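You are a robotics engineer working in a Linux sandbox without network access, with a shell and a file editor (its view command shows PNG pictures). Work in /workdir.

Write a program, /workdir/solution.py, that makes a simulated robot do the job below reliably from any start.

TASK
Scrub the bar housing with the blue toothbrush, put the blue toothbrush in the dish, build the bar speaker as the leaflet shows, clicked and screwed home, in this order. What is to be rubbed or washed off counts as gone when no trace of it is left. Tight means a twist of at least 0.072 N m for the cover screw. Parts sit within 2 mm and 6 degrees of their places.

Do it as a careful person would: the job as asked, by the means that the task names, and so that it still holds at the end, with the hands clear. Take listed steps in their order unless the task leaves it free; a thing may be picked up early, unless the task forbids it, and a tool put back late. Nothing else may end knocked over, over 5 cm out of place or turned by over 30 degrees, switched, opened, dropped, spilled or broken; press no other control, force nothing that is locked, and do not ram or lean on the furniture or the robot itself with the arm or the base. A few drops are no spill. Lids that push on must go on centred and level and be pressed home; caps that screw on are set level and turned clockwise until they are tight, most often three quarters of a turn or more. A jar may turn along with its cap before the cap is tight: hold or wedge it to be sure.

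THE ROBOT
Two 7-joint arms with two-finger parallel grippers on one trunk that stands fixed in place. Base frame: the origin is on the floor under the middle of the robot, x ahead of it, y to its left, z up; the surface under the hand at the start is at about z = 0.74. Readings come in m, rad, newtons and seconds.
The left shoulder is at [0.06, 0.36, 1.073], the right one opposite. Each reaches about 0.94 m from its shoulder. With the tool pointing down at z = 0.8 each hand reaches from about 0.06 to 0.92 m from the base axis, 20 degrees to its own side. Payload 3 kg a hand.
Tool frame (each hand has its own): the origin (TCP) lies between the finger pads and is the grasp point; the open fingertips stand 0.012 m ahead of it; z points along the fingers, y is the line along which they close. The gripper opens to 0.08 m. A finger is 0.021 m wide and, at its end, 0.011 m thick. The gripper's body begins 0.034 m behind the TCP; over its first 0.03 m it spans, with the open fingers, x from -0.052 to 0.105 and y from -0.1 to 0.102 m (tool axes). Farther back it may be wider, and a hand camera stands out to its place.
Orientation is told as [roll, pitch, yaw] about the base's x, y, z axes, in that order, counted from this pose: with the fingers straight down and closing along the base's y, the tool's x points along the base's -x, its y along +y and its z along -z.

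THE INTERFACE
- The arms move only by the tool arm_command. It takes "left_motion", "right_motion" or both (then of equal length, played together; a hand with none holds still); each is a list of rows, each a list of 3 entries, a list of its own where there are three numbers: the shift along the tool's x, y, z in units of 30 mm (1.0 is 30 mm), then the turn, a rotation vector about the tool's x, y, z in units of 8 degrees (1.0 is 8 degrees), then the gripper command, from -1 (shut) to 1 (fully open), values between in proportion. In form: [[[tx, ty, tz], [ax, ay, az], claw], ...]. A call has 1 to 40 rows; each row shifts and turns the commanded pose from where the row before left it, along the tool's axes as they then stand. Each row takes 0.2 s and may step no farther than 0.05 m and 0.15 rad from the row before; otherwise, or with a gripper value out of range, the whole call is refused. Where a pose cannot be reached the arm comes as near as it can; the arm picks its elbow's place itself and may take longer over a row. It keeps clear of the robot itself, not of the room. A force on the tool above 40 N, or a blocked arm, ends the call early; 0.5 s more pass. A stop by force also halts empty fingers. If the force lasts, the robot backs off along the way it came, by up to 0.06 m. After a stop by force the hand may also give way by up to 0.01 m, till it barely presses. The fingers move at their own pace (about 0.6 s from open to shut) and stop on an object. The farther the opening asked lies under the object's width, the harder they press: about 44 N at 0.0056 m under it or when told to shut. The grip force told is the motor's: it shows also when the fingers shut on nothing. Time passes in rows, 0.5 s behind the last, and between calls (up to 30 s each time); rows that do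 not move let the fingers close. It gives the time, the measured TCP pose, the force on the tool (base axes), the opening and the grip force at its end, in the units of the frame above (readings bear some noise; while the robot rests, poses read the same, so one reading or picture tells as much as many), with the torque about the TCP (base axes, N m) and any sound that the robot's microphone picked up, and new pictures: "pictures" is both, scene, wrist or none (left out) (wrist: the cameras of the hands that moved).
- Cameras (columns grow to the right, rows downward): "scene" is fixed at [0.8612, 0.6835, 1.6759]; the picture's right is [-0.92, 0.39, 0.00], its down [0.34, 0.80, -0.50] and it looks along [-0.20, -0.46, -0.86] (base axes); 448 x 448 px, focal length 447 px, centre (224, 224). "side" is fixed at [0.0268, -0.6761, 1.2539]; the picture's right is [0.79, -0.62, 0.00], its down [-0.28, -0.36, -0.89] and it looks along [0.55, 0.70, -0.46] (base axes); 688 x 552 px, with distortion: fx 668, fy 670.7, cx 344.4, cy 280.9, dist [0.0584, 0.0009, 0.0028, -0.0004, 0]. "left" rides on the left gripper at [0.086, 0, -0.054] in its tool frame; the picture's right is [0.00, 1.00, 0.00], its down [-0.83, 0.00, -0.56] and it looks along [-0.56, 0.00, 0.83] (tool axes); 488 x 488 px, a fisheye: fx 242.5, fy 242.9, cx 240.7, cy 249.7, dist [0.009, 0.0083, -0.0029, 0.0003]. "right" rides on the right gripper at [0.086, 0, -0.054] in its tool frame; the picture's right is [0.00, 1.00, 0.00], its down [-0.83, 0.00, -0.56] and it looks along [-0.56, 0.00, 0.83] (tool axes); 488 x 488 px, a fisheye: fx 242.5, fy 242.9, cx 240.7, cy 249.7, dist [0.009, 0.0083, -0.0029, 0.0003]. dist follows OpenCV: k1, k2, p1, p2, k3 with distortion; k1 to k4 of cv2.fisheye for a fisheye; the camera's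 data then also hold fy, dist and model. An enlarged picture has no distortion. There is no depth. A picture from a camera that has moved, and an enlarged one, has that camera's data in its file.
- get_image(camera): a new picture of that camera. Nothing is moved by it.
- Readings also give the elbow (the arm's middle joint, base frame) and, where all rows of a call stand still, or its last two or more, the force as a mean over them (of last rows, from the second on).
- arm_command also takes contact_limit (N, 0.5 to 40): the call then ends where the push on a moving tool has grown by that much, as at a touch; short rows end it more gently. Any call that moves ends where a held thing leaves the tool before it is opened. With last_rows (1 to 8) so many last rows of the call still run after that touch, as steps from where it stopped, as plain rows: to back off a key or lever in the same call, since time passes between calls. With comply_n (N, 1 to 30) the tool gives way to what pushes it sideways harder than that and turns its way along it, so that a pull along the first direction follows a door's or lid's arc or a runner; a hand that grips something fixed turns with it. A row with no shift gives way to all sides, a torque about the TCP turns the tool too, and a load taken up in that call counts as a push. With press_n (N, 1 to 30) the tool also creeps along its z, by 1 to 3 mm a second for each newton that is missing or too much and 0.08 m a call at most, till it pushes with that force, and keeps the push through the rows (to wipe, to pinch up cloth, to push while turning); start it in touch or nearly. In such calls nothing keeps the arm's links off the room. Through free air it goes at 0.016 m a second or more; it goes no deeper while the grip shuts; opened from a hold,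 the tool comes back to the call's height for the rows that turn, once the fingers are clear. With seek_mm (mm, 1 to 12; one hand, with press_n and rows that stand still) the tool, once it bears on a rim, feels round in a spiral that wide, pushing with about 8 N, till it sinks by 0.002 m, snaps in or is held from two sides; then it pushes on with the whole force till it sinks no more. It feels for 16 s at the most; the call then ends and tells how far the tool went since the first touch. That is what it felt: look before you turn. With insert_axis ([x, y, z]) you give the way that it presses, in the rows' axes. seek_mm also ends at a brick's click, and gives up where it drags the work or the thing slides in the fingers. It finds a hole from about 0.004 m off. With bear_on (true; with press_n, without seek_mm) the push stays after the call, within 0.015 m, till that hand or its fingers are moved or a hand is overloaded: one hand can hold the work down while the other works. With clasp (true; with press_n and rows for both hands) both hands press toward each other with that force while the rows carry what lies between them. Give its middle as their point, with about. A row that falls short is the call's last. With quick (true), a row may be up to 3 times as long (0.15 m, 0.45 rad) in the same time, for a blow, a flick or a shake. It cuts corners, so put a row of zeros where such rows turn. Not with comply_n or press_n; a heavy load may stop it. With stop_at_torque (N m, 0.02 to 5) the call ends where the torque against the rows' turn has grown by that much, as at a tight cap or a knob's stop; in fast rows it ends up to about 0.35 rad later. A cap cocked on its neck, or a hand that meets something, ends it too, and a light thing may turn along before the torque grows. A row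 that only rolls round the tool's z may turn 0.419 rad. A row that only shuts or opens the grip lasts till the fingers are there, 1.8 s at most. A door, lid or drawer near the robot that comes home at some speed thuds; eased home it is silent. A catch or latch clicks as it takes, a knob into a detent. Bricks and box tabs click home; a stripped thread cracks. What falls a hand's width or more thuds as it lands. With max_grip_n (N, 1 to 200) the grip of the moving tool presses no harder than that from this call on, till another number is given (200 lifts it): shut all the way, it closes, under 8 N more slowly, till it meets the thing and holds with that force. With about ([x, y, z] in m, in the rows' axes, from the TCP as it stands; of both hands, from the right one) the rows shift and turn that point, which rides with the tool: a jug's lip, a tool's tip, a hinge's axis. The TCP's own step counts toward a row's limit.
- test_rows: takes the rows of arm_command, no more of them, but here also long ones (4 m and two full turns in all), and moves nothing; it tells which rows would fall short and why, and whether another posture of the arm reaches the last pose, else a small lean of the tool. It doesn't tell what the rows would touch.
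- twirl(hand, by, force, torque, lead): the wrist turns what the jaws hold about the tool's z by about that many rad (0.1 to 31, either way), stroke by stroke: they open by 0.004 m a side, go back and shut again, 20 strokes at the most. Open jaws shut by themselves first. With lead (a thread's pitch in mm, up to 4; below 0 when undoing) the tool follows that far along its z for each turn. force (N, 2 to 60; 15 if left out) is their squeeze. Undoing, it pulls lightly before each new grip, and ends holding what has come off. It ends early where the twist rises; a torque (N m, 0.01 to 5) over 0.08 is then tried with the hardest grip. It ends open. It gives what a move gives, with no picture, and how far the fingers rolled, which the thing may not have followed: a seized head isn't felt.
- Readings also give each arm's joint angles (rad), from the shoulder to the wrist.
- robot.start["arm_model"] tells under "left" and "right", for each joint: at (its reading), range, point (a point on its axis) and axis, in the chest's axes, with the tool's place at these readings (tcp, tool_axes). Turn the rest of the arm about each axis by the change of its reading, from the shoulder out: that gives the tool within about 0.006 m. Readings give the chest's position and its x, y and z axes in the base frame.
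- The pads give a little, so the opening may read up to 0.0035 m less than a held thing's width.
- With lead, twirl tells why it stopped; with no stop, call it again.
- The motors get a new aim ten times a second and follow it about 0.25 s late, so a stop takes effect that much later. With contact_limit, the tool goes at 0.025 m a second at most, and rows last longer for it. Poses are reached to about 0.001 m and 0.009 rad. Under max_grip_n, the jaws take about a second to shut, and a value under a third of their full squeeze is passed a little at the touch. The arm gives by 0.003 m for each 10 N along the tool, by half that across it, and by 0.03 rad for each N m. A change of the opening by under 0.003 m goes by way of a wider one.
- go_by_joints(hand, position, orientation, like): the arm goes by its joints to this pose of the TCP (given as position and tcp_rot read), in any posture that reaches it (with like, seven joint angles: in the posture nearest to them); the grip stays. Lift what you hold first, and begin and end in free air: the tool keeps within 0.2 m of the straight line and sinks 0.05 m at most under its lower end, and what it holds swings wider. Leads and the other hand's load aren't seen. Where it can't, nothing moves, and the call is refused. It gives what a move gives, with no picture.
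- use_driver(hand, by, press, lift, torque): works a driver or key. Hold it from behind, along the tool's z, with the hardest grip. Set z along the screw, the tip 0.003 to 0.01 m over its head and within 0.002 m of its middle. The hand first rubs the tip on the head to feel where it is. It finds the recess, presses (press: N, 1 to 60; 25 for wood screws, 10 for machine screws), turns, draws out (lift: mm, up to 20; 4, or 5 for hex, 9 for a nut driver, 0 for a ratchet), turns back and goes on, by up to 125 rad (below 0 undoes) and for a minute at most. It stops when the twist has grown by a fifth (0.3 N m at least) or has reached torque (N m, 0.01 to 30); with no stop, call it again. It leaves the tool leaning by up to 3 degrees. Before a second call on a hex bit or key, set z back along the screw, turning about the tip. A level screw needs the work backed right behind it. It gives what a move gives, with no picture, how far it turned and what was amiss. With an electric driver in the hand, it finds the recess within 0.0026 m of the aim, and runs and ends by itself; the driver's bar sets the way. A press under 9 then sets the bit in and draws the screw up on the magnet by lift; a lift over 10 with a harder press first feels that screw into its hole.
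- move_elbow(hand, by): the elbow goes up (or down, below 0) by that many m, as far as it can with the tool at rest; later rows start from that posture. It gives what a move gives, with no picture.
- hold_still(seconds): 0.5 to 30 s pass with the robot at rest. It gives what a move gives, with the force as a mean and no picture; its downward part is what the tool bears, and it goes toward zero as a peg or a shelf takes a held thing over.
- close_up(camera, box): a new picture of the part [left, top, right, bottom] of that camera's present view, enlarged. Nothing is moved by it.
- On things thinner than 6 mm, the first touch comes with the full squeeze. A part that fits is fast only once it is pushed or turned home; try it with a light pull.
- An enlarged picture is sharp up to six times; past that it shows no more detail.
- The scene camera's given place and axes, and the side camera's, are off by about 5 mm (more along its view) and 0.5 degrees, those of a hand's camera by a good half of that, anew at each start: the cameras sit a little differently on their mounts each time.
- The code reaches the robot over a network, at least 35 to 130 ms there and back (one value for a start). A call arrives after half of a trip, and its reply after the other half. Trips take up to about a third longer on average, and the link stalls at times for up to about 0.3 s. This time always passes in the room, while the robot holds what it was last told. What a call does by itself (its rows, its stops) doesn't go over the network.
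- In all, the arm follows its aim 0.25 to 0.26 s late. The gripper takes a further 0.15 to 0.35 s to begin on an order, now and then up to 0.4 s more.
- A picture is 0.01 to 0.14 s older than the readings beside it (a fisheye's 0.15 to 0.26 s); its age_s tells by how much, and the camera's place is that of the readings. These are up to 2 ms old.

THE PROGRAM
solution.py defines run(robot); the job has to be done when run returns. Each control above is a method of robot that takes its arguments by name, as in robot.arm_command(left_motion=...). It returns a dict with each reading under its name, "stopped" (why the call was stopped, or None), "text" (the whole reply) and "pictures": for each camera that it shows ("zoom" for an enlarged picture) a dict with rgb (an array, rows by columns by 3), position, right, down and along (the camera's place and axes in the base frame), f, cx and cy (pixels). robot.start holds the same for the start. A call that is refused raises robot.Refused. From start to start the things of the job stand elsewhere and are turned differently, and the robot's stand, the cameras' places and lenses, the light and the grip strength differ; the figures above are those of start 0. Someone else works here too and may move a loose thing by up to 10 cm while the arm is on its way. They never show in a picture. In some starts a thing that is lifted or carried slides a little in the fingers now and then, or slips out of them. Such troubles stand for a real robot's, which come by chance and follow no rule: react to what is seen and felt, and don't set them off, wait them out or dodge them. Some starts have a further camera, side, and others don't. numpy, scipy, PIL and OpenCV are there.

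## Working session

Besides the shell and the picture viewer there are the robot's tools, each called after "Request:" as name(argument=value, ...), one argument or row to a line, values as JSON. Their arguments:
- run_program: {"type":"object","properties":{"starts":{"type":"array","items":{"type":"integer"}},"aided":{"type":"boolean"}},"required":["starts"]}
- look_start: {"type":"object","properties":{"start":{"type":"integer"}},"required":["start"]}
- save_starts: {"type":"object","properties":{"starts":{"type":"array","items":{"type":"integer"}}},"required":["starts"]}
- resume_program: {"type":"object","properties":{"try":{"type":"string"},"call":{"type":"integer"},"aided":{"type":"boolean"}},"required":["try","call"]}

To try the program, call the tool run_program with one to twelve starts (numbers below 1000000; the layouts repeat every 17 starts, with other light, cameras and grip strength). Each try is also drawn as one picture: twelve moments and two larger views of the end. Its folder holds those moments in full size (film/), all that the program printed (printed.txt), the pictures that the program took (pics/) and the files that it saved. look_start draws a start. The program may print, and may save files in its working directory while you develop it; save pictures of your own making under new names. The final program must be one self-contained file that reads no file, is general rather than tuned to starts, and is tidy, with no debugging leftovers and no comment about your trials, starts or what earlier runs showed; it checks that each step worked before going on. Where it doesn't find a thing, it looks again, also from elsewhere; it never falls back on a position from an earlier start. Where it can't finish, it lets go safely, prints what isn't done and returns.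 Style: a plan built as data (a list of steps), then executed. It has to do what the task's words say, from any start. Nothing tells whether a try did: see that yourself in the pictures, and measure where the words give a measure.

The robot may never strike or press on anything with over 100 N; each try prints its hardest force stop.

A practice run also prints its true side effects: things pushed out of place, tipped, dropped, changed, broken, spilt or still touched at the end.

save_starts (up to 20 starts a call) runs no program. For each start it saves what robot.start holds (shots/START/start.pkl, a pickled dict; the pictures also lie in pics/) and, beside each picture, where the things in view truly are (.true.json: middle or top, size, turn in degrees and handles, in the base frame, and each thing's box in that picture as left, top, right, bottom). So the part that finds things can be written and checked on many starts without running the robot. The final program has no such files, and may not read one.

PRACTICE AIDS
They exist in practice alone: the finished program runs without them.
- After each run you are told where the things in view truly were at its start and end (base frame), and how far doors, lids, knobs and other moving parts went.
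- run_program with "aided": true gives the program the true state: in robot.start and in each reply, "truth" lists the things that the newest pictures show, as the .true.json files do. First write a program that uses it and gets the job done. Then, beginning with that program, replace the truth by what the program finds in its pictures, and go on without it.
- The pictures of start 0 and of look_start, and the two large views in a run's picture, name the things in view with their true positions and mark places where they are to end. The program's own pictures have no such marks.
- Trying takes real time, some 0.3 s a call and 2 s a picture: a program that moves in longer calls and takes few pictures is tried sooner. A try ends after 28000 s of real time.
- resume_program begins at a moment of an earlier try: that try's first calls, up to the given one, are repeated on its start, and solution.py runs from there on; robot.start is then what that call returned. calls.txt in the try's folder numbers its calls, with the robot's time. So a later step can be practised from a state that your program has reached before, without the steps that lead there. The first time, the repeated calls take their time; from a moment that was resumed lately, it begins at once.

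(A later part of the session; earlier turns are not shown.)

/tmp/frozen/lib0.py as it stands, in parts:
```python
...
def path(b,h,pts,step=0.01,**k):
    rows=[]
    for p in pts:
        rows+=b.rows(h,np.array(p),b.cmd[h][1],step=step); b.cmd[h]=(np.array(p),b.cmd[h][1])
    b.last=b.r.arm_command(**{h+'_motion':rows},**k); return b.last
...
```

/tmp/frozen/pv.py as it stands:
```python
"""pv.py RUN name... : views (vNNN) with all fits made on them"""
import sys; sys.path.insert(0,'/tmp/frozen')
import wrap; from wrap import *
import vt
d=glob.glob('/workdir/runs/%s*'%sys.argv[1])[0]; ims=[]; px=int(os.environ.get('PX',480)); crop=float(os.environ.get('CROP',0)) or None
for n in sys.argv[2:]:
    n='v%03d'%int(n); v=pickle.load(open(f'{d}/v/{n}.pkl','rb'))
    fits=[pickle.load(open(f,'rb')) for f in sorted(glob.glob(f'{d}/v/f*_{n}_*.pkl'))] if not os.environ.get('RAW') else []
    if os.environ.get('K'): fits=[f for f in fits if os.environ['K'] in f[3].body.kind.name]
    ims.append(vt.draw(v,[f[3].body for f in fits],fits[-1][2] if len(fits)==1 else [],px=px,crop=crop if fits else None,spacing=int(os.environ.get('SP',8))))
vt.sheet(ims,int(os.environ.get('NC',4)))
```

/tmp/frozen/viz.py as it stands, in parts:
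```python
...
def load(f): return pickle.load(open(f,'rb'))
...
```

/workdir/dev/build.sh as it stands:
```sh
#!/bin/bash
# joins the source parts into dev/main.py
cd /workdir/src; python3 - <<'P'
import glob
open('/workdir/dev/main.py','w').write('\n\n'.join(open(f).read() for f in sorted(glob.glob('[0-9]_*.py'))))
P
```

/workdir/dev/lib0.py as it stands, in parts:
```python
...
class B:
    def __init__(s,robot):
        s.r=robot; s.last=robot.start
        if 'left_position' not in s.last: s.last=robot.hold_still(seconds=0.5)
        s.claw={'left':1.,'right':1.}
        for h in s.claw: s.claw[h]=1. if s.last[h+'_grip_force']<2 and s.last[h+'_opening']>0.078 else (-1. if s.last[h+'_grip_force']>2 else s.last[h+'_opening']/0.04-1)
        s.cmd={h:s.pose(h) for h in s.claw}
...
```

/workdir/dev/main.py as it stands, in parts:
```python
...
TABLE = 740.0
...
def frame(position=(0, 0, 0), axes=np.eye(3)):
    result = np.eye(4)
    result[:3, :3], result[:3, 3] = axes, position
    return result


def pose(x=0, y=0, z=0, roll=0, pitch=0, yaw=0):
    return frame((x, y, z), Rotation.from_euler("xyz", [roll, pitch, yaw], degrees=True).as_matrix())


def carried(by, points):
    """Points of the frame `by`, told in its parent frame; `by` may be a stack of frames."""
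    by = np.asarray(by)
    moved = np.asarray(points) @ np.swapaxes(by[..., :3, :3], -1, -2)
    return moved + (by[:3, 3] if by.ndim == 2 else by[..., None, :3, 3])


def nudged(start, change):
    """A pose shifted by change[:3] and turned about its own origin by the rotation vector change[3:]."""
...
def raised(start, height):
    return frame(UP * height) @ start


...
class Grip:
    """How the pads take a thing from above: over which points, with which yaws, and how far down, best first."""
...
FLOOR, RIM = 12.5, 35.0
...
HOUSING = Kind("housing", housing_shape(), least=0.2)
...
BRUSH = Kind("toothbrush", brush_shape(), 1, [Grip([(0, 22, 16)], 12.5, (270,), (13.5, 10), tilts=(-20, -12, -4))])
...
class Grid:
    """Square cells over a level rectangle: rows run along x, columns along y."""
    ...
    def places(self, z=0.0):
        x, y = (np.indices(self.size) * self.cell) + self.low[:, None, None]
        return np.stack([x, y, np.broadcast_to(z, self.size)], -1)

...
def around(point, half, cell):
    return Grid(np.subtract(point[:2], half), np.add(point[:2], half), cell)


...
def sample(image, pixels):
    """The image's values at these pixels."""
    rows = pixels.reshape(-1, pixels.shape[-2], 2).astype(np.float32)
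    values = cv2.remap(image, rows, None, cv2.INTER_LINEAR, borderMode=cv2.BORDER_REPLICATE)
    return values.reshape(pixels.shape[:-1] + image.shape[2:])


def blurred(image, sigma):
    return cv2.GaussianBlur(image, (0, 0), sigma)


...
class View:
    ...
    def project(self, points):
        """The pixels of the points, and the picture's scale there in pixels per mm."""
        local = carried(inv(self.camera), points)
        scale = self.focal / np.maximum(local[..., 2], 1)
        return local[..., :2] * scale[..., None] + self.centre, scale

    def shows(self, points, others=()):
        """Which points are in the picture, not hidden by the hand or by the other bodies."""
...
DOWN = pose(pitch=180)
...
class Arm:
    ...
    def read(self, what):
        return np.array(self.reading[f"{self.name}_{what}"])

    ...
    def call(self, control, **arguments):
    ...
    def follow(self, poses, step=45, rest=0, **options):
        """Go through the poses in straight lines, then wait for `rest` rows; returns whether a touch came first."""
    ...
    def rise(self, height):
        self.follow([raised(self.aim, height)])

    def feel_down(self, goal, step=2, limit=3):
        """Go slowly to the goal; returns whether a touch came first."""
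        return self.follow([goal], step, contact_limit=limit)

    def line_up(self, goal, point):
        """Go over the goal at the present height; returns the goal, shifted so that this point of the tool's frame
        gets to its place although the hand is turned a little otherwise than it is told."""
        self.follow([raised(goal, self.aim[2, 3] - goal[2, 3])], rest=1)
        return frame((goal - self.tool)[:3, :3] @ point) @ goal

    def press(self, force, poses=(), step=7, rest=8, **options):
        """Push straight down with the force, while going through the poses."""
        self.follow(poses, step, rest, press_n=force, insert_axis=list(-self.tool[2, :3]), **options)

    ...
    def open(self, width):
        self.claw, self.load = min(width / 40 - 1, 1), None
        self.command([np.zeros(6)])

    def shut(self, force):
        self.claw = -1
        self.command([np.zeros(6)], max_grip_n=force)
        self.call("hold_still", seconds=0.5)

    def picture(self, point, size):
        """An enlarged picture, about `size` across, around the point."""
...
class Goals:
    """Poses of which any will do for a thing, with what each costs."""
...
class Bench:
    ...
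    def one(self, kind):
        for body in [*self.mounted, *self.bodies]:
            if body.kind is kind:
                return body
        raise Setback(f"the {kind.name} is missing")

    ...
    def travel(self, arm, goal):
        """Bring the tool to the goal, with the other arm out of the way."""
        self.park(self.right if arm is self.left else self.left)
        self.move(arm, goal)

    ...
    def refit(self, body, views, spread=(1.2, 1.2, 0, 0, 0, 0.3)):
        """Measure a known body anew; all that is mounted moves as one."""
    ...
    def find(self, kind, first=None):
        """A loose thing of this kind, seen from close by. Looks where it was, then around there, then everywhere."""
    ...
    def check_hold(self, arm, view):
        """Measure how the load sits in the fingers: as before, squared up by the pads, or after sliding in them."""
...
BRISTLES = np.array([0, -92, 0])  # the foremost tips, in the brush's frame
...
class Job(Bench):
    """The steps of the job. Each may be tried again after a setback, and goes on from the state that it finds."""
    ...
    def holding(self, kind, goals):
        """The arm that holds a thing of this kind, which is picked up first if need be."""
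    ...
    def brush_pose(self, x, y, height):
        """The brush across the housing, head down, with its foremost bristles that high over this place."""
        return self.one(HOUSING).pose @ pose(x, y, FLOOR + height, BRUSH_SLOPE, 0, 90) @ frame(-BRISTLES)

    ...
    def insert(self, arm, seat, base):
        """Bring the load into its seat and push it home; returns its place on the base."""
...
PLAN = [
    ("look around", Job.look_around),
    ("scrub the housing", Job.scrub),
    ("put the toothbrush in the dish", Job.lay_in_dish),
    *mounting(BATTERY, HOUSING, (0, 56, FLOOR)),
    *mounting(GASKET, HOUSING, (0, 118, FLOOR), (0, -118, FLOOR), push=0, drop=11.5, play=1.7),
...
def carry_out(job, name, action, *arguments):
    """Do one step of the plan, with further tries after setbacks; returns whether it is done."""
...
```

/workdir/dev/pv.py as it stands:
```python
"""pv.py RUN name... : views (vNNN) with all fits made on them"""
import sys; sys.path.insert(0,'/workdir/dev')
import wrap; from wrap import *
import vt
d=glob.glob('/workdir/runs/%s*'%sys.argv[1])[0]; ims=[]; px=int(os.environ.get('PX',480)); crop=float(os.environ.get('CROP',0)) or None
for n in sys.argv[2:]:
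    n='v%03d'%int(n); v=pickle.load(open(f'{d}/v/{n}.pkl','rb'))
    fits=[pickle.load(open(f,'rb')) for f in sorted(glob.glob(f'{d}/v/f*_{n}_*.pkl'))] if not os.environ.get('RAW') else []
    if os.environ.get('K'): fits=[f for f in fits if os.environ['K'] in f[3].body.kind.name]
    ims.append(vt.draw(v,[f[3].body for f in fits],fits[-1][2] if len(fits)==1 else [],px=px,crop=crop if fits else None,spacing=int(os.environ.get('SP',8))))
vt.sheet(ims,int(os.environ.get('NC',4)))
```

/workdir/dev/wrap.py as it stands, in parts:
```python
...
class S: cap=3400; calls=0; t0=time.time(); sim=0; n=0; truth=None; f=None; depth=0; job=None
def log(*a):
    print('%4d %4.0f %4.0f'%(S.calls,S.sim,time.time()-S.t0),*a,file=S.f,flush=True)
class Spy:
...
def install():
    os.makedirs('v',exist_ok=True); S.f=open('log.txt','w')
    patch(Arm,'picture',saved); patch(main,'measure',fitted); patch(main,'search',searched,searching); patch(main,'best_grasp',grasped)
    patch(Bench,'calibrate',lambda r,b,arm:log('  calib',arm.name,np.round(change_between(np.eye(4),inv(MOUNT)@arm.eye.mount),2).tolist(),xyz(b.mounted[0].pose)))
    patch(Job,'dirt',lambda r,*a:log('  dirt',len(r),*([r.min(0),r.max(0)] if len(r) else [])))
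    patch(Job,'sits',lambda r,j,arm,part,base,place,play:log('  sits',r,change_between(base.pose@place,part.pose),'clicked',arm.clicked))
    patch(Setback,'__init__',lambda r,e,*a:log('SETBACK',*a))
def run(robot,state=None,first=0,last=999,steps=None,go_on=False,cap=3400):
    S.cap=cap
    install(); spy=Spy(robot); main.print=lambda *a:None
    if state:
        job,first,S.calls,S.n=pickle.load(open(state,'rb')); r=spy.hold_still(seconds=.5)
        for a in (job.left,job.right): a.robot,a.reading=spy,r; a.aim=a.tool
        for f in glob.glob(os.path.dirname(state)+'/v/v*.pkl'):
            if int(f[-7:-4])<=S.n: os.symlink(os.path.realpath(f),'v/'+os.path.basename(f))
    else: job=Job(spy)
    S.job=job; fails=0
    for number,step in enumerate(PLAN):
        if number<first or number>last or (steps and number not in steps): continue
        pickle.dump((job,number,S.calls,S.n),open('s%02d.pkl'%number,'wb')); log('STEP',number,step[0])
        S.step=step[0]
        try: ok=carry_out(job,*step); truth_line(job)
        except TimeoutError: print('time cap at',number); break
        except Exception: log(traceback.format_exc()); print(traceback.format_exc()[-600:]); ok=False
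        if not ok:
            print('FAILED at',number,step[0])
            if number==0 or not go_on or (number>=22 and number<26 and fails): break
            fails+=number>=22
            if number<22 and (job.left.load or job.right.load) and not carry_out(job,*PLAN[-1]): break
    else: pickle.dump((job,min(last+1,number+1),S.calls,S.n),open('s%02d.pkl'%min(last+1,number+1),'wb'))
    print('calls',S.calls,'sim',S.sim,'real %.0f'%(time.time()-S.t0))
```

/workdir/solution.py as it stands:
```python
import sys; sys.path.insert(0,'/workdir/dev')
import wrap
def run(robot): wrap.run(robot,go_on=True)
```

```bash
cd /workdir; cat > dev/x1.py <<'E'
"""brush experiment"""
import wrap,os
from wrap import *
def cells(job,views):
    H=job.one(HOUSING); g=Grid((-40,-85),(40,-25),0.5); P=g.places(FLOOR+.2); out=[]
    for v in views:
        W=carried(H.pose,P.reshape(-1,3)); sh=v.shows(W,job.bodies).reshape(g.size)
        t=sample(blurred(v.tint,2),v.project(W.reshape(P.shape))[0]); y=t[...,0]-t[...,1]
        ref=np.median(y[sh&(np.abs(P[...,0])>33)&(P[...,1]<-35)&(P[...,1]>-70)])
        r=[]
        for cy in(-59,-45):
            for cx in(-19,0,19):
                m=sh&(np.abs(P[...,0]-cx)<4)&(np.abs(P[...,1]-cy)<4); r.append(1000*(y[m].mean()-ref) if m.sum()>30 else np.nan)
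        out.append(r)
    log('  CELLS',*[np.round(o,0) for o in out])
def run(robot):
    n=int(os.getcwd().split('start')[-1]); var={24:0,41:1,58:2}[n]
    force,step=[(2,13.1),(2,26.1),(1,26.1)][var]
    wrap.S.cap=1500; install(); spy=Spy(robot); job=Job(spy); S.step=''
    carry_out(job,*PLAN[0]); arm=job.left; H=job.one(HOUSING)
    b=job.find(BRUSH); B=b.pose.copy()
    arm.open(24)
    for k,y in enumerate((10,16,22,26,30,34,40,48)):
        tool=B@pose(0,y,15,yaw=270)@DOWN
        if k==0: job.travel(arm,raised(tool,30))
        arm.follow([tool],10,rest=1); arm.shut(200); o=arm.opening; r=[]
        for a in(-10,0):
            arm.follow([nudged(tool,np.r_[0,0,0,-a*B[:3,0]])],rest=0); t=arm.read('torque')@B[:3,0]; f=arm.read('force')[2]
            arm.call('hold_still',seconds=1.5); r+=[t*100,f,arm.read('torque')@B[:3,0]*100,arm.opening]
        log('  PIVOT y',y,'open %.1f'%o,'grip',arm.read('grip_force'),np.array(r))
        arm.open(24)
    arm.rise(40)
    BRUSH.grips=[Grip([(0,28,16)],12.5,(270,),(13.5,10),tilts=(-4,))]; b.views=(); job.at_work=b
    arm=job.holding(BRUSH,Goals(job.brush_pose(0,-52,0)[None],np.zeros(1)))
    def check():
        job.travel(arm,job.brush_pose(100,-52+55,70)@inv(arm.hold))
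        cells(job,[arm.picture(carried(H.pose,(0,-52,FLOOR)),110)])
    check()
    for y in(-57,-46,-57,-46,-57,-46):
        job.travel(arm,job.brush_pose(0,y,30)@inv(arm.hold))
        view=arm.picture(carried(arm.load.pose,(0,-20,12)),130); job.check_hold(arm,view); job.refit(H,[view])
        tool=arm.line_up(job.brush_pose(0,y,0)@inv(arm.hold),carried(arm.hold,BRISTLES))
        arm.follow([raised(tool,8)]); arm.feel_down(raised(tool,-4),limit=2); z=arm.tool[2,3]
        along=26*H.pose[:3,0]
        ways=(1,-1)*(4 if step<20 else 4)+(0,)
        arm.press(force,[frame(along*w)@arm.aim for w in ways],step,rest=0)
        log('  SINK %.1f touch %.1f'%(z-arm.tool[2,3],z-tool[2,3])); arm.rise(20)
        check()
    job.travel(arm,job.brush_pose(0,y,30)@inv(arm.hold))
    view=arm.picture(carried(arm.load.pose,(0,-20,12)),130); job.check_hold(arm,view)
E
bash dev/build.sh; printf "import sys; sys.path.insert(0,'/workdir/dev')\nimport x1\ndef run(robot): x1.run(robot)\n" > solution.py; python3 -c "
import sys; sys.path.insert(0,'dev'); import x1
from x1 import *
print(nudged(pose(),np.r_[0,0,0,10*np.array([1,0,0])])@[0,-92,0,1])"
```

```text
[  0.  -90.6 -16.    1. ]
```

Request:
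run_program(
  starts=[24,41,58],
)

```text
start 24: the program ran to its end; ended at 433 s after 222 calls; force stops 0; side effects: bar brush is still touched; picture: runs/051_start24/film.png
truly, at the start (base frame, m): blue toothbrush middle [0.76, 0.229, 0.758], turned -90.0 degrees; bar housing middle [0.515, 0.07, 0.764], turned -90.0 degrees; bar dish top [0.775, -0.015, 0.744], turned -90.0 degrees; bar cover middle [0.651, 0.091, 0.754], turned -94.0 degrees; driver gasket middle [0.48, 0.461, 0.752], turned -90.0 degrees; bar driver middle [0.822, 0.53, 0.753], turned 33.0 degrees; bass tube middle [0.735, 0.482, 0.755], turned 8.0 degrees; driver gasket middle [0.488, 0.364, 0.752], turned -89.0 degrees; bar driver middle [0.694, 0.356, 0.753], turned -67.0 degrees; bass tube middle [0.698, 0.54, 0.755], turned 71.0 degrees; bar battery middle [0.553, -0.205, 0.749], turned 102.0 degrees; main board middle [0.558, -0.424, 0.747], turned -94.0 degrees; driver clamp middle [0.616, 0.493, 0.751], turned 78.0 degrees; rubber foot middle [0.477, -0.416, 0.747], turned 14.0 degrees; driver clamp middle [0.512, 0.546, 0.751], turned -47.0 degrees; rubber foot middle [0.52, -0.327, 0.747], turned 52.0 degrees
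truly, at the end (base frame, m): blue toothbrush middle [0.452, 0.024, 0.849], turned 1.0 degrees; bar housing middle [0.517, 0.07, 0.764], turned -90.0 degrees; bar dish top [0.775, -0.015, 0.744], turned -90.0 degrees; bar cover middle [0.651, 0.091, 0.754], turned -94.0 degrees; driver gasket middle [0.48, 0.461, 0.752], turned -90.0 degrees; bar driver middle [0.822, 0.53, 0.753], turned 33.0 degrees; bass tube middle [0.735, 0.482, 0.755], turned 8.0 degrees; driver gasket middle [0.488, 0.364, 0.752], turned -89.0 degrees; bar driver middle [0.694, 0.356, 0.753], turned -67.0 degrees; bass tube middle [0.698, 0.54, 0.755], turned 71.0 degrees; bar battery middle [0.553, -0.205, 0.749], turned 102.0 degrees; main board middle [0.558, -0.424, 0.747], turned -94.0 degrees; driver clamp middle [0.616, 0.493, 0.751], turned 78.0 degrees; rubber foot middle [0.477, -0.416, 0.747], turned 14.0 degrees; driver clamp middle [0.512, 0.546, 0.751], turned -47.0 degrees; rubber foot middle [0.52, -0.327, 0.747], turned 52.0 degrees

start 41: the program crashed; ended at 396 s after 120 calls; force stops 0; side effects: none; picture: runs/051_start41/film.png
truly, at the start (base frame, m): blue toothbrush middle [0.76, 0.229, 0.758], turned -90.0 degrees; bar housing middle [0.515, 0.07, 0.764], turned -90.0 degrees; bar dish top [0.775, -0.015, 0.744], turned -90.0 degrees; bar cover middle [0.651, 0.091, 0.754], turned -94.0 degrees; driver gasket middle [0.48, 0.461, 0.752], turned -90.0 degrees; bar driver middle [0.822, 0.53, 0.753], turned 33.0 degrees; bass tube middle [0.735, 0.482, 0.755], turned 8.0 degrees; driver gasket middle [0.488, 0.364, 0.752], turned -89.0 degrees; bar driver middle [0.694, 0.356, 0.753], turned -67.0 degrees; bass tube middle [0.698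, 0.54, 0.755], turned 71.0 degrees; bar battery middle [0.553, -0.205, 0.749], turned 102.0 degrees; main board middle [0.558, -0.424, 0.747], turned -94.0 degrees; driver clamp middle [0.616, 0.493, 0.751], turned 78.0 degrees; rubber foot middle [0.477, -0.416, 0.747], turned 14.0 degrees; driver clamp middle [0.512, 0.546, 0.751], turned -47.0 degrees; rubber foot middle [0.52, -0.327, 0.747], turned 52.0 degrees
truly, at the end (base frame, m): blue toothbrush middle [0.76, 0.229, 0.758], turned -90.0 degrees; bar housing middle [0.515, 0.07, 0.764], turned -90.0 degrees; bar dish top [0.775, -0.015, 0.744], turned -90.0 degrees; bar cover middle [0.651, 0.091, 0.754], turned -94.0 degrees; driver gasket middle [0.48, 0.461, 0.752], turned -90.0 degrees; bar driver middle [0.822, 0.53, 0.753], turned 33.0 degrees; bass tube middle [0.735, 0.482, 0.755], turned 8.0 degrees; driver gasket middle [0.488, 0.364, 0.752], turned -89.0 degrees; bar driver middle [0.694, 0.356, 0.753], turned -67.0 degrees; bass tube middle [0.698, 0.54, 0.755], turned 71.0 degrees; bar battery middle [0.553, -0.205, 0.749], turned 102.0 degrees; main board middle [0.558, -0.424, 0.747], turned -94.0 degrees; driver clamp middle [0.616, 0.493, 0.751], turned 78.0 degrees; rubber foot middle [0.477, -0.416, 0.747], turned 14.0 degrees; driver clamp middle [0.512, 0.546, 0.751], turned -47.0 degrees; rubber foot middle [0.52, -0.327, 0.747], turned 52.0 degrees
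look around: the housing is not to be seen
look around: the housing is not to be seen
look around: the housing is not to be seen
look around: the housing is not to be seen
look around: the housing is not to be seen
look around: the housing is not to be seen
Traceback (most recent call last):
  File "solution.py", line 3, in run
    def run(robot): x1.run(robot)
                    ~~~~~~^^^^^^^
  File "/workdir/dev/x1.py", line 20, in run
    carry_out(job,*PLAN[0]); arm=job.left; H=job.one(HOUSING)
                                             ~~~~~~~^^^^^^^^^
  File "/workdir/dev/main.py", line 1277, in one
    raise Setback(f"the {kind.name} is missing")
main.Setback: the housing is missing

start 58: the program ran to its end; ended at 434 s after 223 calls; force stops 0; side effects: bar brush is still touched; picture: runs/051_start58/film.png
truly, at the start (base frame, m): blue toothbrush middle [0.76, 0.229, 0.758], turned -90.0 degrees; bar housing middle [0.515, 0.07, 0.764], turned -90.0 degrees; bar dish top [0.775, -0.015, 0.744], turned -90.0 degrees; bar cover middle [0.651, 0.091, 0.754], turned -94.0 degrees; driver gasket middle [0.48, 0.461, 0.752], turned -90.0 degrees; bar driver middle [0.822, 0.53, 0.753], turned 33.0 degrees; bass tube middle [0.735, 0.482, 0.755], turned 8.0 degrees; driver gasket middle [0.488, 0.364, 0.752], turned -89.0 degrees; bar driver middle [0.694, 0.356, 0.753], turned -67.0 degrees; bass tube middle [0.698, 0.54, 0.755], turned 71.0 degrees; bar battery middle [0.553, -0.205, 0.749], turned 102.0 degrees; main board middle [0.558, -0.424, 0.747], turned -94.0 degrees; driver clamp middle [0.616, 0.493, 0.751], turned 78.0 degrees; rubber foot middle [0.477, -0.416, 0.747], turned 14.0 degrees; driver clamp middle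 [0.512, 0.546, 0.751], turned -47.0 degrees; rubber foot middle [0.52, -0.327, 0.747], turned 52.0 degrees
truly, at the end (base frame, m): blue toothbrush middle [0.449, 0.024, 0.845], turned -1.0 degrees; bar housing middle [0.515, 0.07, 0.764], turned -90.0 degrees; bar dish top [0.775, -0.015, 0.744], turned -90.0 degrees; bar cover middle [0.651, 0.091, 0.754], turned -94.0 degrees; driver gasket middle [0.48, 0.461, 0.752], turned -90.0 degrees; bar driver middle [0.822, 0.53, 0.753], turned 33.0 degrees; bass tube middle [0.735, 0.482, 0.755], turned 8.0 degrees; driver gasket middle [0.488, 0.364, 0.752], turned -89.0 degrees; bar driver middle [0.694, 0.356, 0.753], turned -67.0 degrees; bass tube middle [0.698, 0.54, 0.755], turned 71.0 degrees; bar battery middle [0.553, -0.205, 0.749], turned 102.0 degrees; main board middle [0.558, -0.424, 0.747], turned -94.0 degrees; driver clamp middle [0.616, 0.493, 0.751], turned 78.0 degrees; rubber foot middle [0.477, -0.416, 0.747], turned 14.0 degrees; driver clamp middle [0.512, 0.546, 0.751], turned -47.0 degrees; rubber foot middle [0.52, -0.327, 0.747], turned 52.0 degrees
```

```bash
cd /workdir; for s in 24 58; do echo == $s; grep "PIVOT\|CELLS\|SINK\|press\|grasp\|fit tooth" runs/051_start$s/log.txt | cut -c15-140; done; grep -v "  \. " runs/051_start41/log.txt | head -14 | cut -c1-250; python3 dev/pv.py 051_start41 1 2 3 4
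```

```text
== 24
   PIVOT y 10 open 12.5 grip 32.2 [ -7.    2.3 -10.   12.5  12.    3.4  15.   12.5]
   PIVOT y 16 open 12.1 grip 32.1 [-26.    4.6 -29.   12.1  25.    5.5  26.   12.1]
   PIVOT y 22 open 12.4 grip 31.9 [-29.    3.2 -26.   12.4  26.    5.6  27.   12.4]
   PIVOT y 26 open 12.5 grip 31.7 [-35.    2.9 -34.   12.4  13.    2.7  21.   12.4]
   PIVOT y 30 open 12.6 grip 32.7 [-31.    4.6 -33.   12.5  15.    2.1  13.   12.5]
   PIVOT y 34 open 12.6 grip 32.5 [-35.    4.3 -33.   12.5  17.    5.8  27.   12.5]
   PIVOT y 40 open 12.2 grip 32.5 [-34.    4.  -33.   12.2   7.    1.7  15.   12.2]
   PIVOT y 48 open 12.4 grip 32.1 [-35.    2.8 -31.   12.3  11.    4.5  17.   12.3]
   grasp toothbrush left [ -0.6  28.5  18.    5.   -4.  -90. ] open 22 cost 10.6
   fit toothbrush [759.3 222.7  10.4   0.4  -0.    0. ] d [ 0.2  0.1  1.2  0.2 -0.  -0.1] e0.77 c0.93 o0.93 n1455  v022 v023
   CELLS [121. 312. 177. 139. 297. 257.]
   fit toothbrush [440.8  15.6 100.2  36.9  -4.4  87.5] d [ 0.2  1.3  0.1  4.2 -0.3 -2.6] e0.66 c0.69 o1.00 n535  v025
    . arm l 32 press=2 [430.   12.4  87. ] [ 0.2 33.1  0. ] F [-0.9 -0.4 -0.1] o12.2 q25,30,12 
   SINK 16.0 touch 3.4
   CELLS [127. 301. 177. 138. 278. 234.]
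   fit toothbrush [445.5  25.4 100.8  27.1   0.   90. ] d [  4.1   0.1   3.3  -0.1 -10.   -0.1] e0.73 c0.67 o0.70 n500  v027
    . arm l 32 press=2 [430.8  23.1  89. ] [ 0.2 42.8  0.4] F [-0.4  0.4 -0.6] o12.2 q22,34,13 
   SINK 13.4 touch 3.9
   CELLS [103. 266. 146.  98. 202. 181.]
   fit toothbrush [445.9  13.2  99.7  28.9   0.5  89.7] d [ 4.2 -0.2  2.1 -0.4 -8.4 -0.2] e0.75 c0.60 o0.70 n380  v029
    . arm l 32 press=2 [431.4  13.4  91.1] [ 0.4 51.4  0.4] F [-1.  -0.6  0.6] o12.3 q21,40,14 
   SINK 11.4 touch 3.9
   CELLS [ 98. 218. 115.  90. 142. -18.]
   fit toothbrush [442.1  25.1  98.   36.6  -0.9  91.1] d [ 0.3  0.8  0.2  0.6 -0.7  1. ] e0.63 c0.53 o1.00 n380  v031
    . arm l 32 press=2 [431.7  24.4  82.4] [-0.2 52.3 -0.9] F [0.7 0.5 0.4] o12.5 q20,41,14 
   SINK 13.1 touch -3.2
   CELLS [ 93. 213. 106.  92.  50. -35.]
   fit toothbrush [442.4  11.6  98.5  36.9   0.3  89.5] d [ 0.2 -0.6  0.2 -0.4 -0.5 -0.6] e0.55 c0.49 o1.00 n425  v033
    . arm l 32 press=2 [430.4  12.8  77.1] [ 0.6 52.6  0.2] F [-0.2  0.1  1.5] o12.5 q20,43,15 
   SINK 16.7 touch -4.3
   CELLS [ 97. 211.   3.  86.  37. -37.]
   fit toothbrush [442.3  23.4  98.4  37.3   0.5  89.8] d [ 0.  -0.6  0.  -0.5 -0.1 -0.7] e0.48 c0.49 o1.00 n425  v035
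    . arm l 32 press=2 [433.8  24.1  79.6] [ 1.  53.1  1.6] F [0.  0.  0.2] o12.5 q19,42,15 
   SINK 15.8 touch -3.3
   CELLS [ 91. 209.   4.  91.  44. -36.]
   fit toothbrush [447.9  25.4  99.   27.3  -0.7  91.9] d [ 4.1  1.2  1.6  0.9 -9.7  1.4] e0.66 c0.48 o0.70 n355 BAD v037
== 58
   PIVOT y 10 open 11.9 grip 33.1 [-28.    3.9 -21.   12.   20.    3.3  16.   11.9]
   PIVOT y 16 open 12.3 grip 33.3 [-38.    4.9 -32.   12.3  26.    3.9  32.   12.3]
   PIVOT y 22 open 12.3 grip 33.1 [-40.    5.4 -40.   12.3  27.    3.8  25.   12.3]
   PIVOT y 26 open 12.4 grip 33.1 [-44.    4.9 -43.   12.3  24.    5.   23.   12.3]
   PIVOT y 30 open 12.2 grip 32.6 [-43.    5.6 -43.   12.2  19.    3.9  20.   12.2]
   PIVOT y 34 open 12.2 grip 33.2 [-44.    5.6 -42.   12.1  15.    3.9  18.   12.1]
   PIVOT y 40 open 12.8 grip 32.6 [-42.    4.2 -40.   12.7  13.    2.   12.   12.7]
   PIVOT y 48 open 12.3 grip 33.6 [-41.    4.6 -43.   12.3  17.    7.   22.   12.3]
   grasp toothbrush left [ -0.6  28.5  18.    5.   -4.  -90. ] open 22 cost 11.6
   fit toothbrush [760.6 231.2  10.2   0.3  -0.    0.5] d [ 0.   0.1  1.   0.2 -0.  -0. ] e0.80 c0.95 o0.93 n1455  v022 v023
   CELLS [125. 313. 179. 151. 296. 247.]
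   fit toothbrush [441.7  14.4  99.2  36.4  -0.2  90.3] d [ 0.3  0.2  0.1  0.2 -0.5  0.3] e0.70 c0.69 o1.00 n565  v025
    . arm l 16 press=1 [429.7  13.2  95.3] [ 4.6 33.2 -0.7] F [-0.5 -0.3 -0.4] o12.0 q29,30,10 
   SINK 5.3 touch 1.9
   CELLS [128. 310. 190. 131. 283. 230.]
   fit toothbrush [443.   24.3  98.1  34.5  -0.   90.1] d [ 1.2 -0.1  0.7 -0.1 -2.6 -0.2] e0.57 c0.65 o1.00 n550  v027
    . arm l 16 press=1 [430.8  23.9  96.2] [ 4.8 35.8 -0.1] F [ 0.4 -0.1 -0.2] o12.0 q27,31,10 
   SINK 3.1 touch 0.8
   CELLS [126. 305. 184. 117. 271. 220.]
   fit toothbrush [443.8  14.4  98.7  34.1  -4.1  87. ] d [ 1.4  0.9  0.9  3.9 -3.  -3.1] e0.70 c0.68 o1.00 n500  v029
    . arm l 16 press=1 [432.   13.1  96.4] [ 0.1 38.7  0.2] F [ 0.1  0.3 -0.8] o12.0 q24,32,12 
   SINK 3.9 touch 1.9
   CELLS [122. 303. 186. 127. 280. 223.]
   fit toothbrush [443.2  24.7  98.5  35.3  -0.3  90.3] d [ 0.8 -0.   0.5  0.1 -1.8  0.1] e0.64 c0.64 o1.00 n435  v031
    . arm l 16 press=1 [430.6  23.6  95.7] [-0.3 40.5  0. ] F [-0.8  0.  -0.4] o12.0 q22,32,13 
   SINK 3.0 touch 0.6
   CELLS [120. 295. 170. 120. 256. 209.]
   fit toothbrush [442.8  13.1  98.4  35.5   0.1  89.6] d [ 0.6 -0.1  0.4 -0.1 -1.4 -0.2] e0.63 c0.66 o1.00 n405  v033
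    . arm l 16 press=1 [431.4  13.4  94. ] [-0.3 41.9 -0.5] F [-0.5  0.  -0.4] o11.9 q22,34,14 
   SINK 3.6 touch -0.3
   CELLS [124. 289. 175. 107. 238. 194.]
   fit toothbrush [441.8  24.3  99.   36.6  -0.2  90.4] d [ 0.2  0.2  0.1  0.2 -0.5  0.3] e0.54 c0.67 o1.00 n400  v035
    . arm l 16 press=1 [431.   23.3  90.5] [ 0.  42.4  0.3] F [-0.3 -0.8 -1. ] o12.0 q21,34,14 
   SINK 4.2 touch -3.3
   CELLS [119. 286. 160. 111. 238. 184.]
   fit toothbrush [445.5  24.1 100.1  28.5   0.6  89. ] d [ 2.6 -0.4  1.7 -0.6 -8.6 -0.7] e0.75 c0.60 o0.70 n380  v037
   2    2    5   pic v001 left
   4    4    8   pic v002 right
   4    4   12   search housing in its nest | [514.6  67.8   0.   -0.   -0.   -0.2] e0.61 c0.33 q0.22 | [ 676.3 -362.7   -0.     0.     0.   179.9] e0.24 c0.14 q0.06 | [ 331.9 -147.1    0.     0.    -0.    42.7] e0.05 c0.29 q0.02 v002
   8   14   22   pic v003 left
   8   14   25   search housing in its nest | [ 679.7 -372.4   -0.    -0.    -0.     1.3] e0.22 c0.13 q0.05 | [ 645.7 -135.6   -0.     0.    -0.     5. ] e0.18 c0.15 q0.05 | [ 317.9 -154.1    0.    -0.    -0.    48.3] e0.05 c0.22 q0.01 v003
  12   27   38   pic v004 right
  12   27   42   search housing in its nest | [514.8  66.9   0.   -0.   -0.   -0.3] e0.46 c0.34 q0.16 | [ 676.4 -391.8    0.     0.    -0.     0. ] e0.23 c0.22 q0.06 | [ 305.9 -109.6   -0.    -0.     0.    46. ] e0.07 c0.24 q0.02 v004
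  16   40   55   pic v005 left
  16   40   59   search housing in its nest | [516.7  67.   -0.   -0.1   0.   -0.2] e0.44 c0.27 q0.13 | [ 676.4 -391.8    0.     0.    -0.     0. ] e0.23 c0.22 q0.06 | [ 305.9 -109.6   -0.    -0.     0.    46. ] e0.07 c0.24 q0.02 v005
  20   54   72   pic v006 right
  20   54   77   search housing in its nest | [514.7  67.1  -0.   -0.   -0.   -0.3] e0.42 c0.33 q0.15 | [ 648.4 -144.9   -0.     0.     0.     4.9] e0.15 c0.18 q0.04 v006
  20   54   77 SETBACK the housing is not to be seen
  22   61   84   pic v007 left
  24   62   87   pic v008 right
```

View /tmp/a.png

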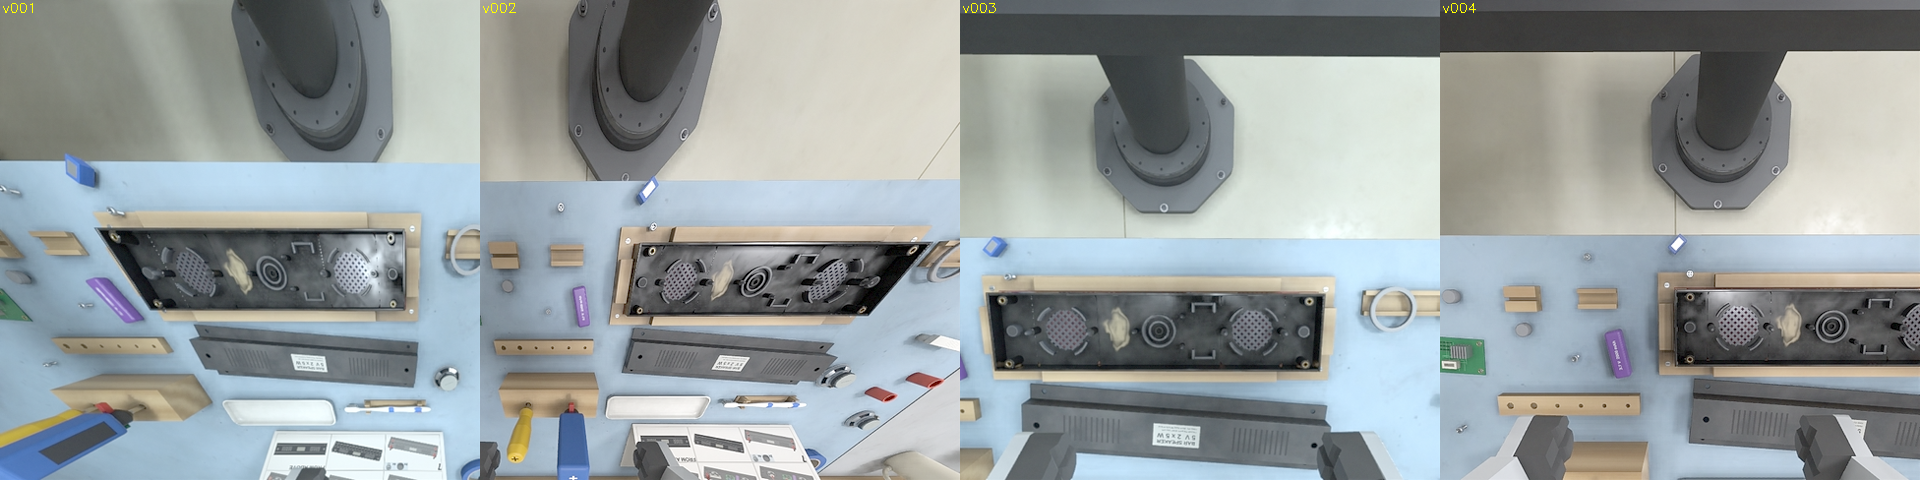

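```bash
cd /workdir; cat > /tmp/c1.py <<'E'
import sys; sys.path.insert(0,'/workdir/dev')
from wrap import *
np.set_printoptions(precision=2,suppress=True,linewidth=200)
for run in ('051_start24','051_start58','051_start41'):
  for n in (1,2):
    v=pickle.load(open('/workdir/runs/%s/v/v%03d.pkl'%(run,n),'rb'))
    def at(p,r=(3,30)):
        P=around(p,r,1).places(TABLE+p[2]); q=v.project(P)[0]; return np.median(sample(v.tint,q).reshape(-1,3),0),np.median(sample(v.rgb,q).reshape(-1,3),0).astype(int)
    print(run,n,'mat',v.eye.mat,'| mat here',*at((425,70,0)),'| nest',*at((457,70,21)),'| floor',*at((545,70,13)),'| cover',*at((650,150,27))[:1])
E
python3 /tmp/c1.py; ls shots | head -50; python3 - <<'E'
import cv2,glob,numpy as np
fs=sorted(glob.glob('/workdir/runs/051_start*/pics/000_left.*g'))+sorted(glob.glob('/workdir/runs/051_start*/pics/000_right.*g')); print(fs)
if fs: cv2.imwrite('/tmp/a.png',np.vstack([np.hstack([cv2.imread(f) for f in fs[i:i+3]]) for i in (0,3)]))
E
ls runs/051_start41/pics | head
```

```text
051_start24 1 mat [-0.18  0.1   4.82] | mat here [ 0.02 -0.01  0.37] [148 175 194] | nest [ 0.33 -0.36  0.09] [156 133 101] | floor [ 0.16 -0.11 -1.03] [36 36 36] | cover [ 0.16 -0.1  -0.63]
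051_start24 2 mat [-0.18  0.11  4.71] | mat here [ 0.02 -0.01  0.32] [125 146 163] | nest [ 0.32 -0.35  0.1 ] [137 118  92] | floor [ 0.15 -0.12 -1.12] [27 28 28] | cover [ 0.16 -0.1  -0.72]
051_start58 1 mat [-0.07  0.06  4.88] | mat here [ 0.02 -0.01  0.2 ] [145 153 161] | nest [ 0.34 -0.4  -0.05] [158 119  82] | floor [ 0.18 -0.13 -1.37] [28 24 22] | cover [ 0.16 -0.11 -0.71]
051_start58 2 mat [-0.13  0.07  4.91] | mat here [ 0.02 -0.01  0.32] [162 181 193] | nest [ 0.31 -0.33  0.09] [173 144 107] | floor [ 0.16 -0.12 -0.98] [44 43 41] | cover [ 0.15 -0.1  -0.54]
051_start41 1 mat [-0.1   0.04  4.84] | mat here [-0.13  0.11  0.46] [154 196 229] | nest [ 0.17 -0.27  0.2 ] [166 153 121] | floor [-0.01 -0.   -0.99] [35 39 41] | cover [-0.    0.02 -0.44]
051_start41 2 mat [-0.16  0.13  4.77] | mat here [ 0.03 -0.01  0.53] [169 195 219] | nest [ 0.3  -0.33  0.33] [185 159 128] | floor [ 0.16 -0.11 -0.82] [44 44 45] | cover [ 0.15 -0.1  -0.4 ]
0
1
10
11
12
13
14
15
16
2
3
4
5
6
7
8
9
['/workdir/runs/051_start24/pics/000_left.png', '/workdir/runs/051_start41/pics/000_left.png', '/workdir/runs/051_start58/pics/000_left.png', '/workdir/runs/051_start24/pics/000_right.png', '/workdir/runs/051_start41/pics/000_right.png', '/workdir/runs/051_start58/pics/000_right.png']
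000_left.json
000_left.png
000_right.json
000_right.png
000_scene.json
000_scene.png
000_side.json
000_side.png
002_zoom.json
002_zoom.png
```

View /tmp/a.png

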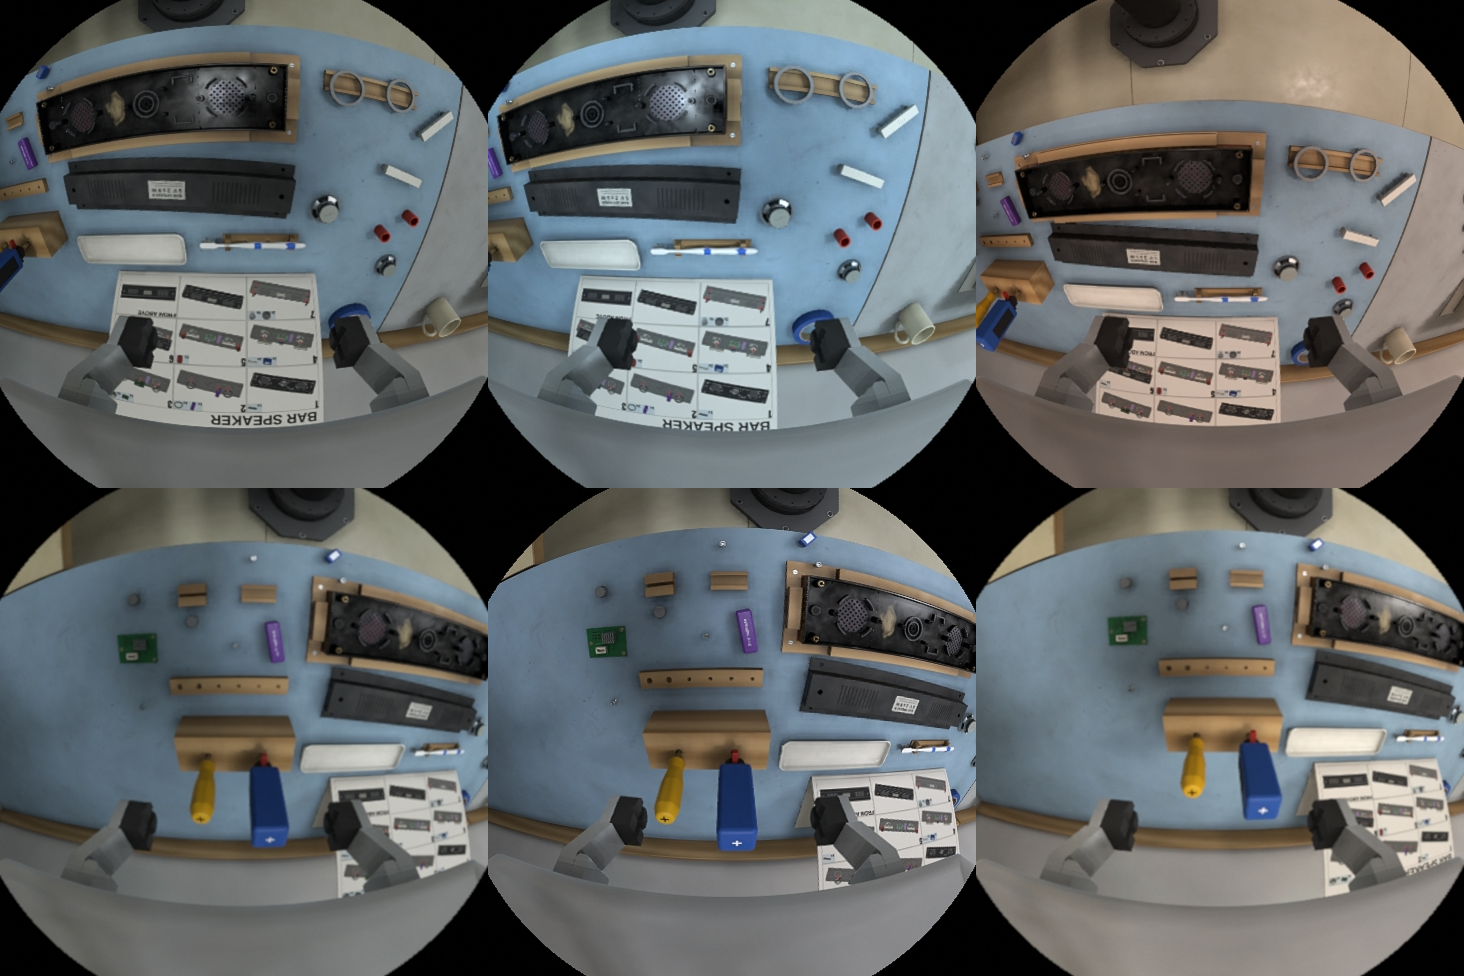

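Request:
save_starts(
  starts=[41,100,101,102,103,104,105,106,107,108,109,110,111,112,113,114,115,116,117,118],
)

```text
shots/41: start.pkl, pics/000_scene.true.json, pics/000_right.true.json, pics/000_left.true.json, pics/000_side.true.json
shots/100: start.pkl, pics/000_scene.true.json, pics/000_right.true.json, pics/000_left.true.json, pics/000_side.true.json
shots/101: start.pkl, pics/000_scene.true.json, pics/000_right.true.json, pics/000_left.true.json, pics/000_side.true.json
shots/102: start.pkl, pics/000_scene.true.json, pics/000_right.true.json, pics/000_left.true.json, pics/000_side.true.json
shots/103: start.pkl, pics/000_scene.true.json, pics/000_right.true.json, pics/000_left.true.json, pics/000_side.true.json
shots/104: start.pkl, pics/000_scene.true.json, pics/000_right.true.json, pics/000_left.true.json, pics/000_side.true.json
shots/105: start.pkl, pics/000_scene.true.json, pics/000_right.true.json, pics/000_left.true.json, pics/000_side.true.json
shots/106: start.pkl, pics/000_scene.true.json, pics/000_right.true.json, pics/000_left.true.json, pics/000_side.true.json
shots/107: start.pkl, pics/000_scene.true.json, pics/000_right.true.json, pics/000_left.true.json, pics/000_side.true.json
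shots/108: start.pkl, pics/000_scene.true.json, pics/000_right.true.json, pics/000_left.true.json, pics/000_side.true.json
shots/109: start.pkl, pics/000_scene.true.json, pics/000_right.true.json, pics/000_left.true.json, pics/000_side.true.json
shots/110: start.pkl, pics/000_scene.true.json, pics/000_right.true.json, pics/000_left.true.json, pics/000_side.true.json
shots/111: start.pkl, pics/000_scene.true.json, pics/000_right.true.json, pics/000_left.true.json, pics/000_side.true.json
shots/112: start.pkl, pics/000_scene.true.json, pics/000_right.true.json, pics/000_left.true.json, pics/000_side.true.json
shots/113: start.pkl, pics/000_scene.true.json, pics/000_right.true.json, pics/000_left.true.json, pics/000_side.true.json
shots/114: start.pkl, pics/000_scene.true.json, pics/000_right.true.json, pics/000_left.true.json, pics/000_side.true.json
shots/115: start.pkl, pics/000_scene.true.json, pics/000_right.true.json, pics/000_left.true.json, pics/000_side.true.json
shots/116: start.pkl, pics/000_scene.true.json, pics/000_right.true.json, pics/000_left.true.json, pics/000_side.true.json
shots/117: start.pkl, pics/000_scene.true.json, pics/000_right.true.json, pics/000_left.true.json, pics/000_side.true.json
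shots/118: start.pkl, pics/000_scene.true.json, pics/000_right.true.json, pics/000_left.true.json, pics/000_side.true.json
```

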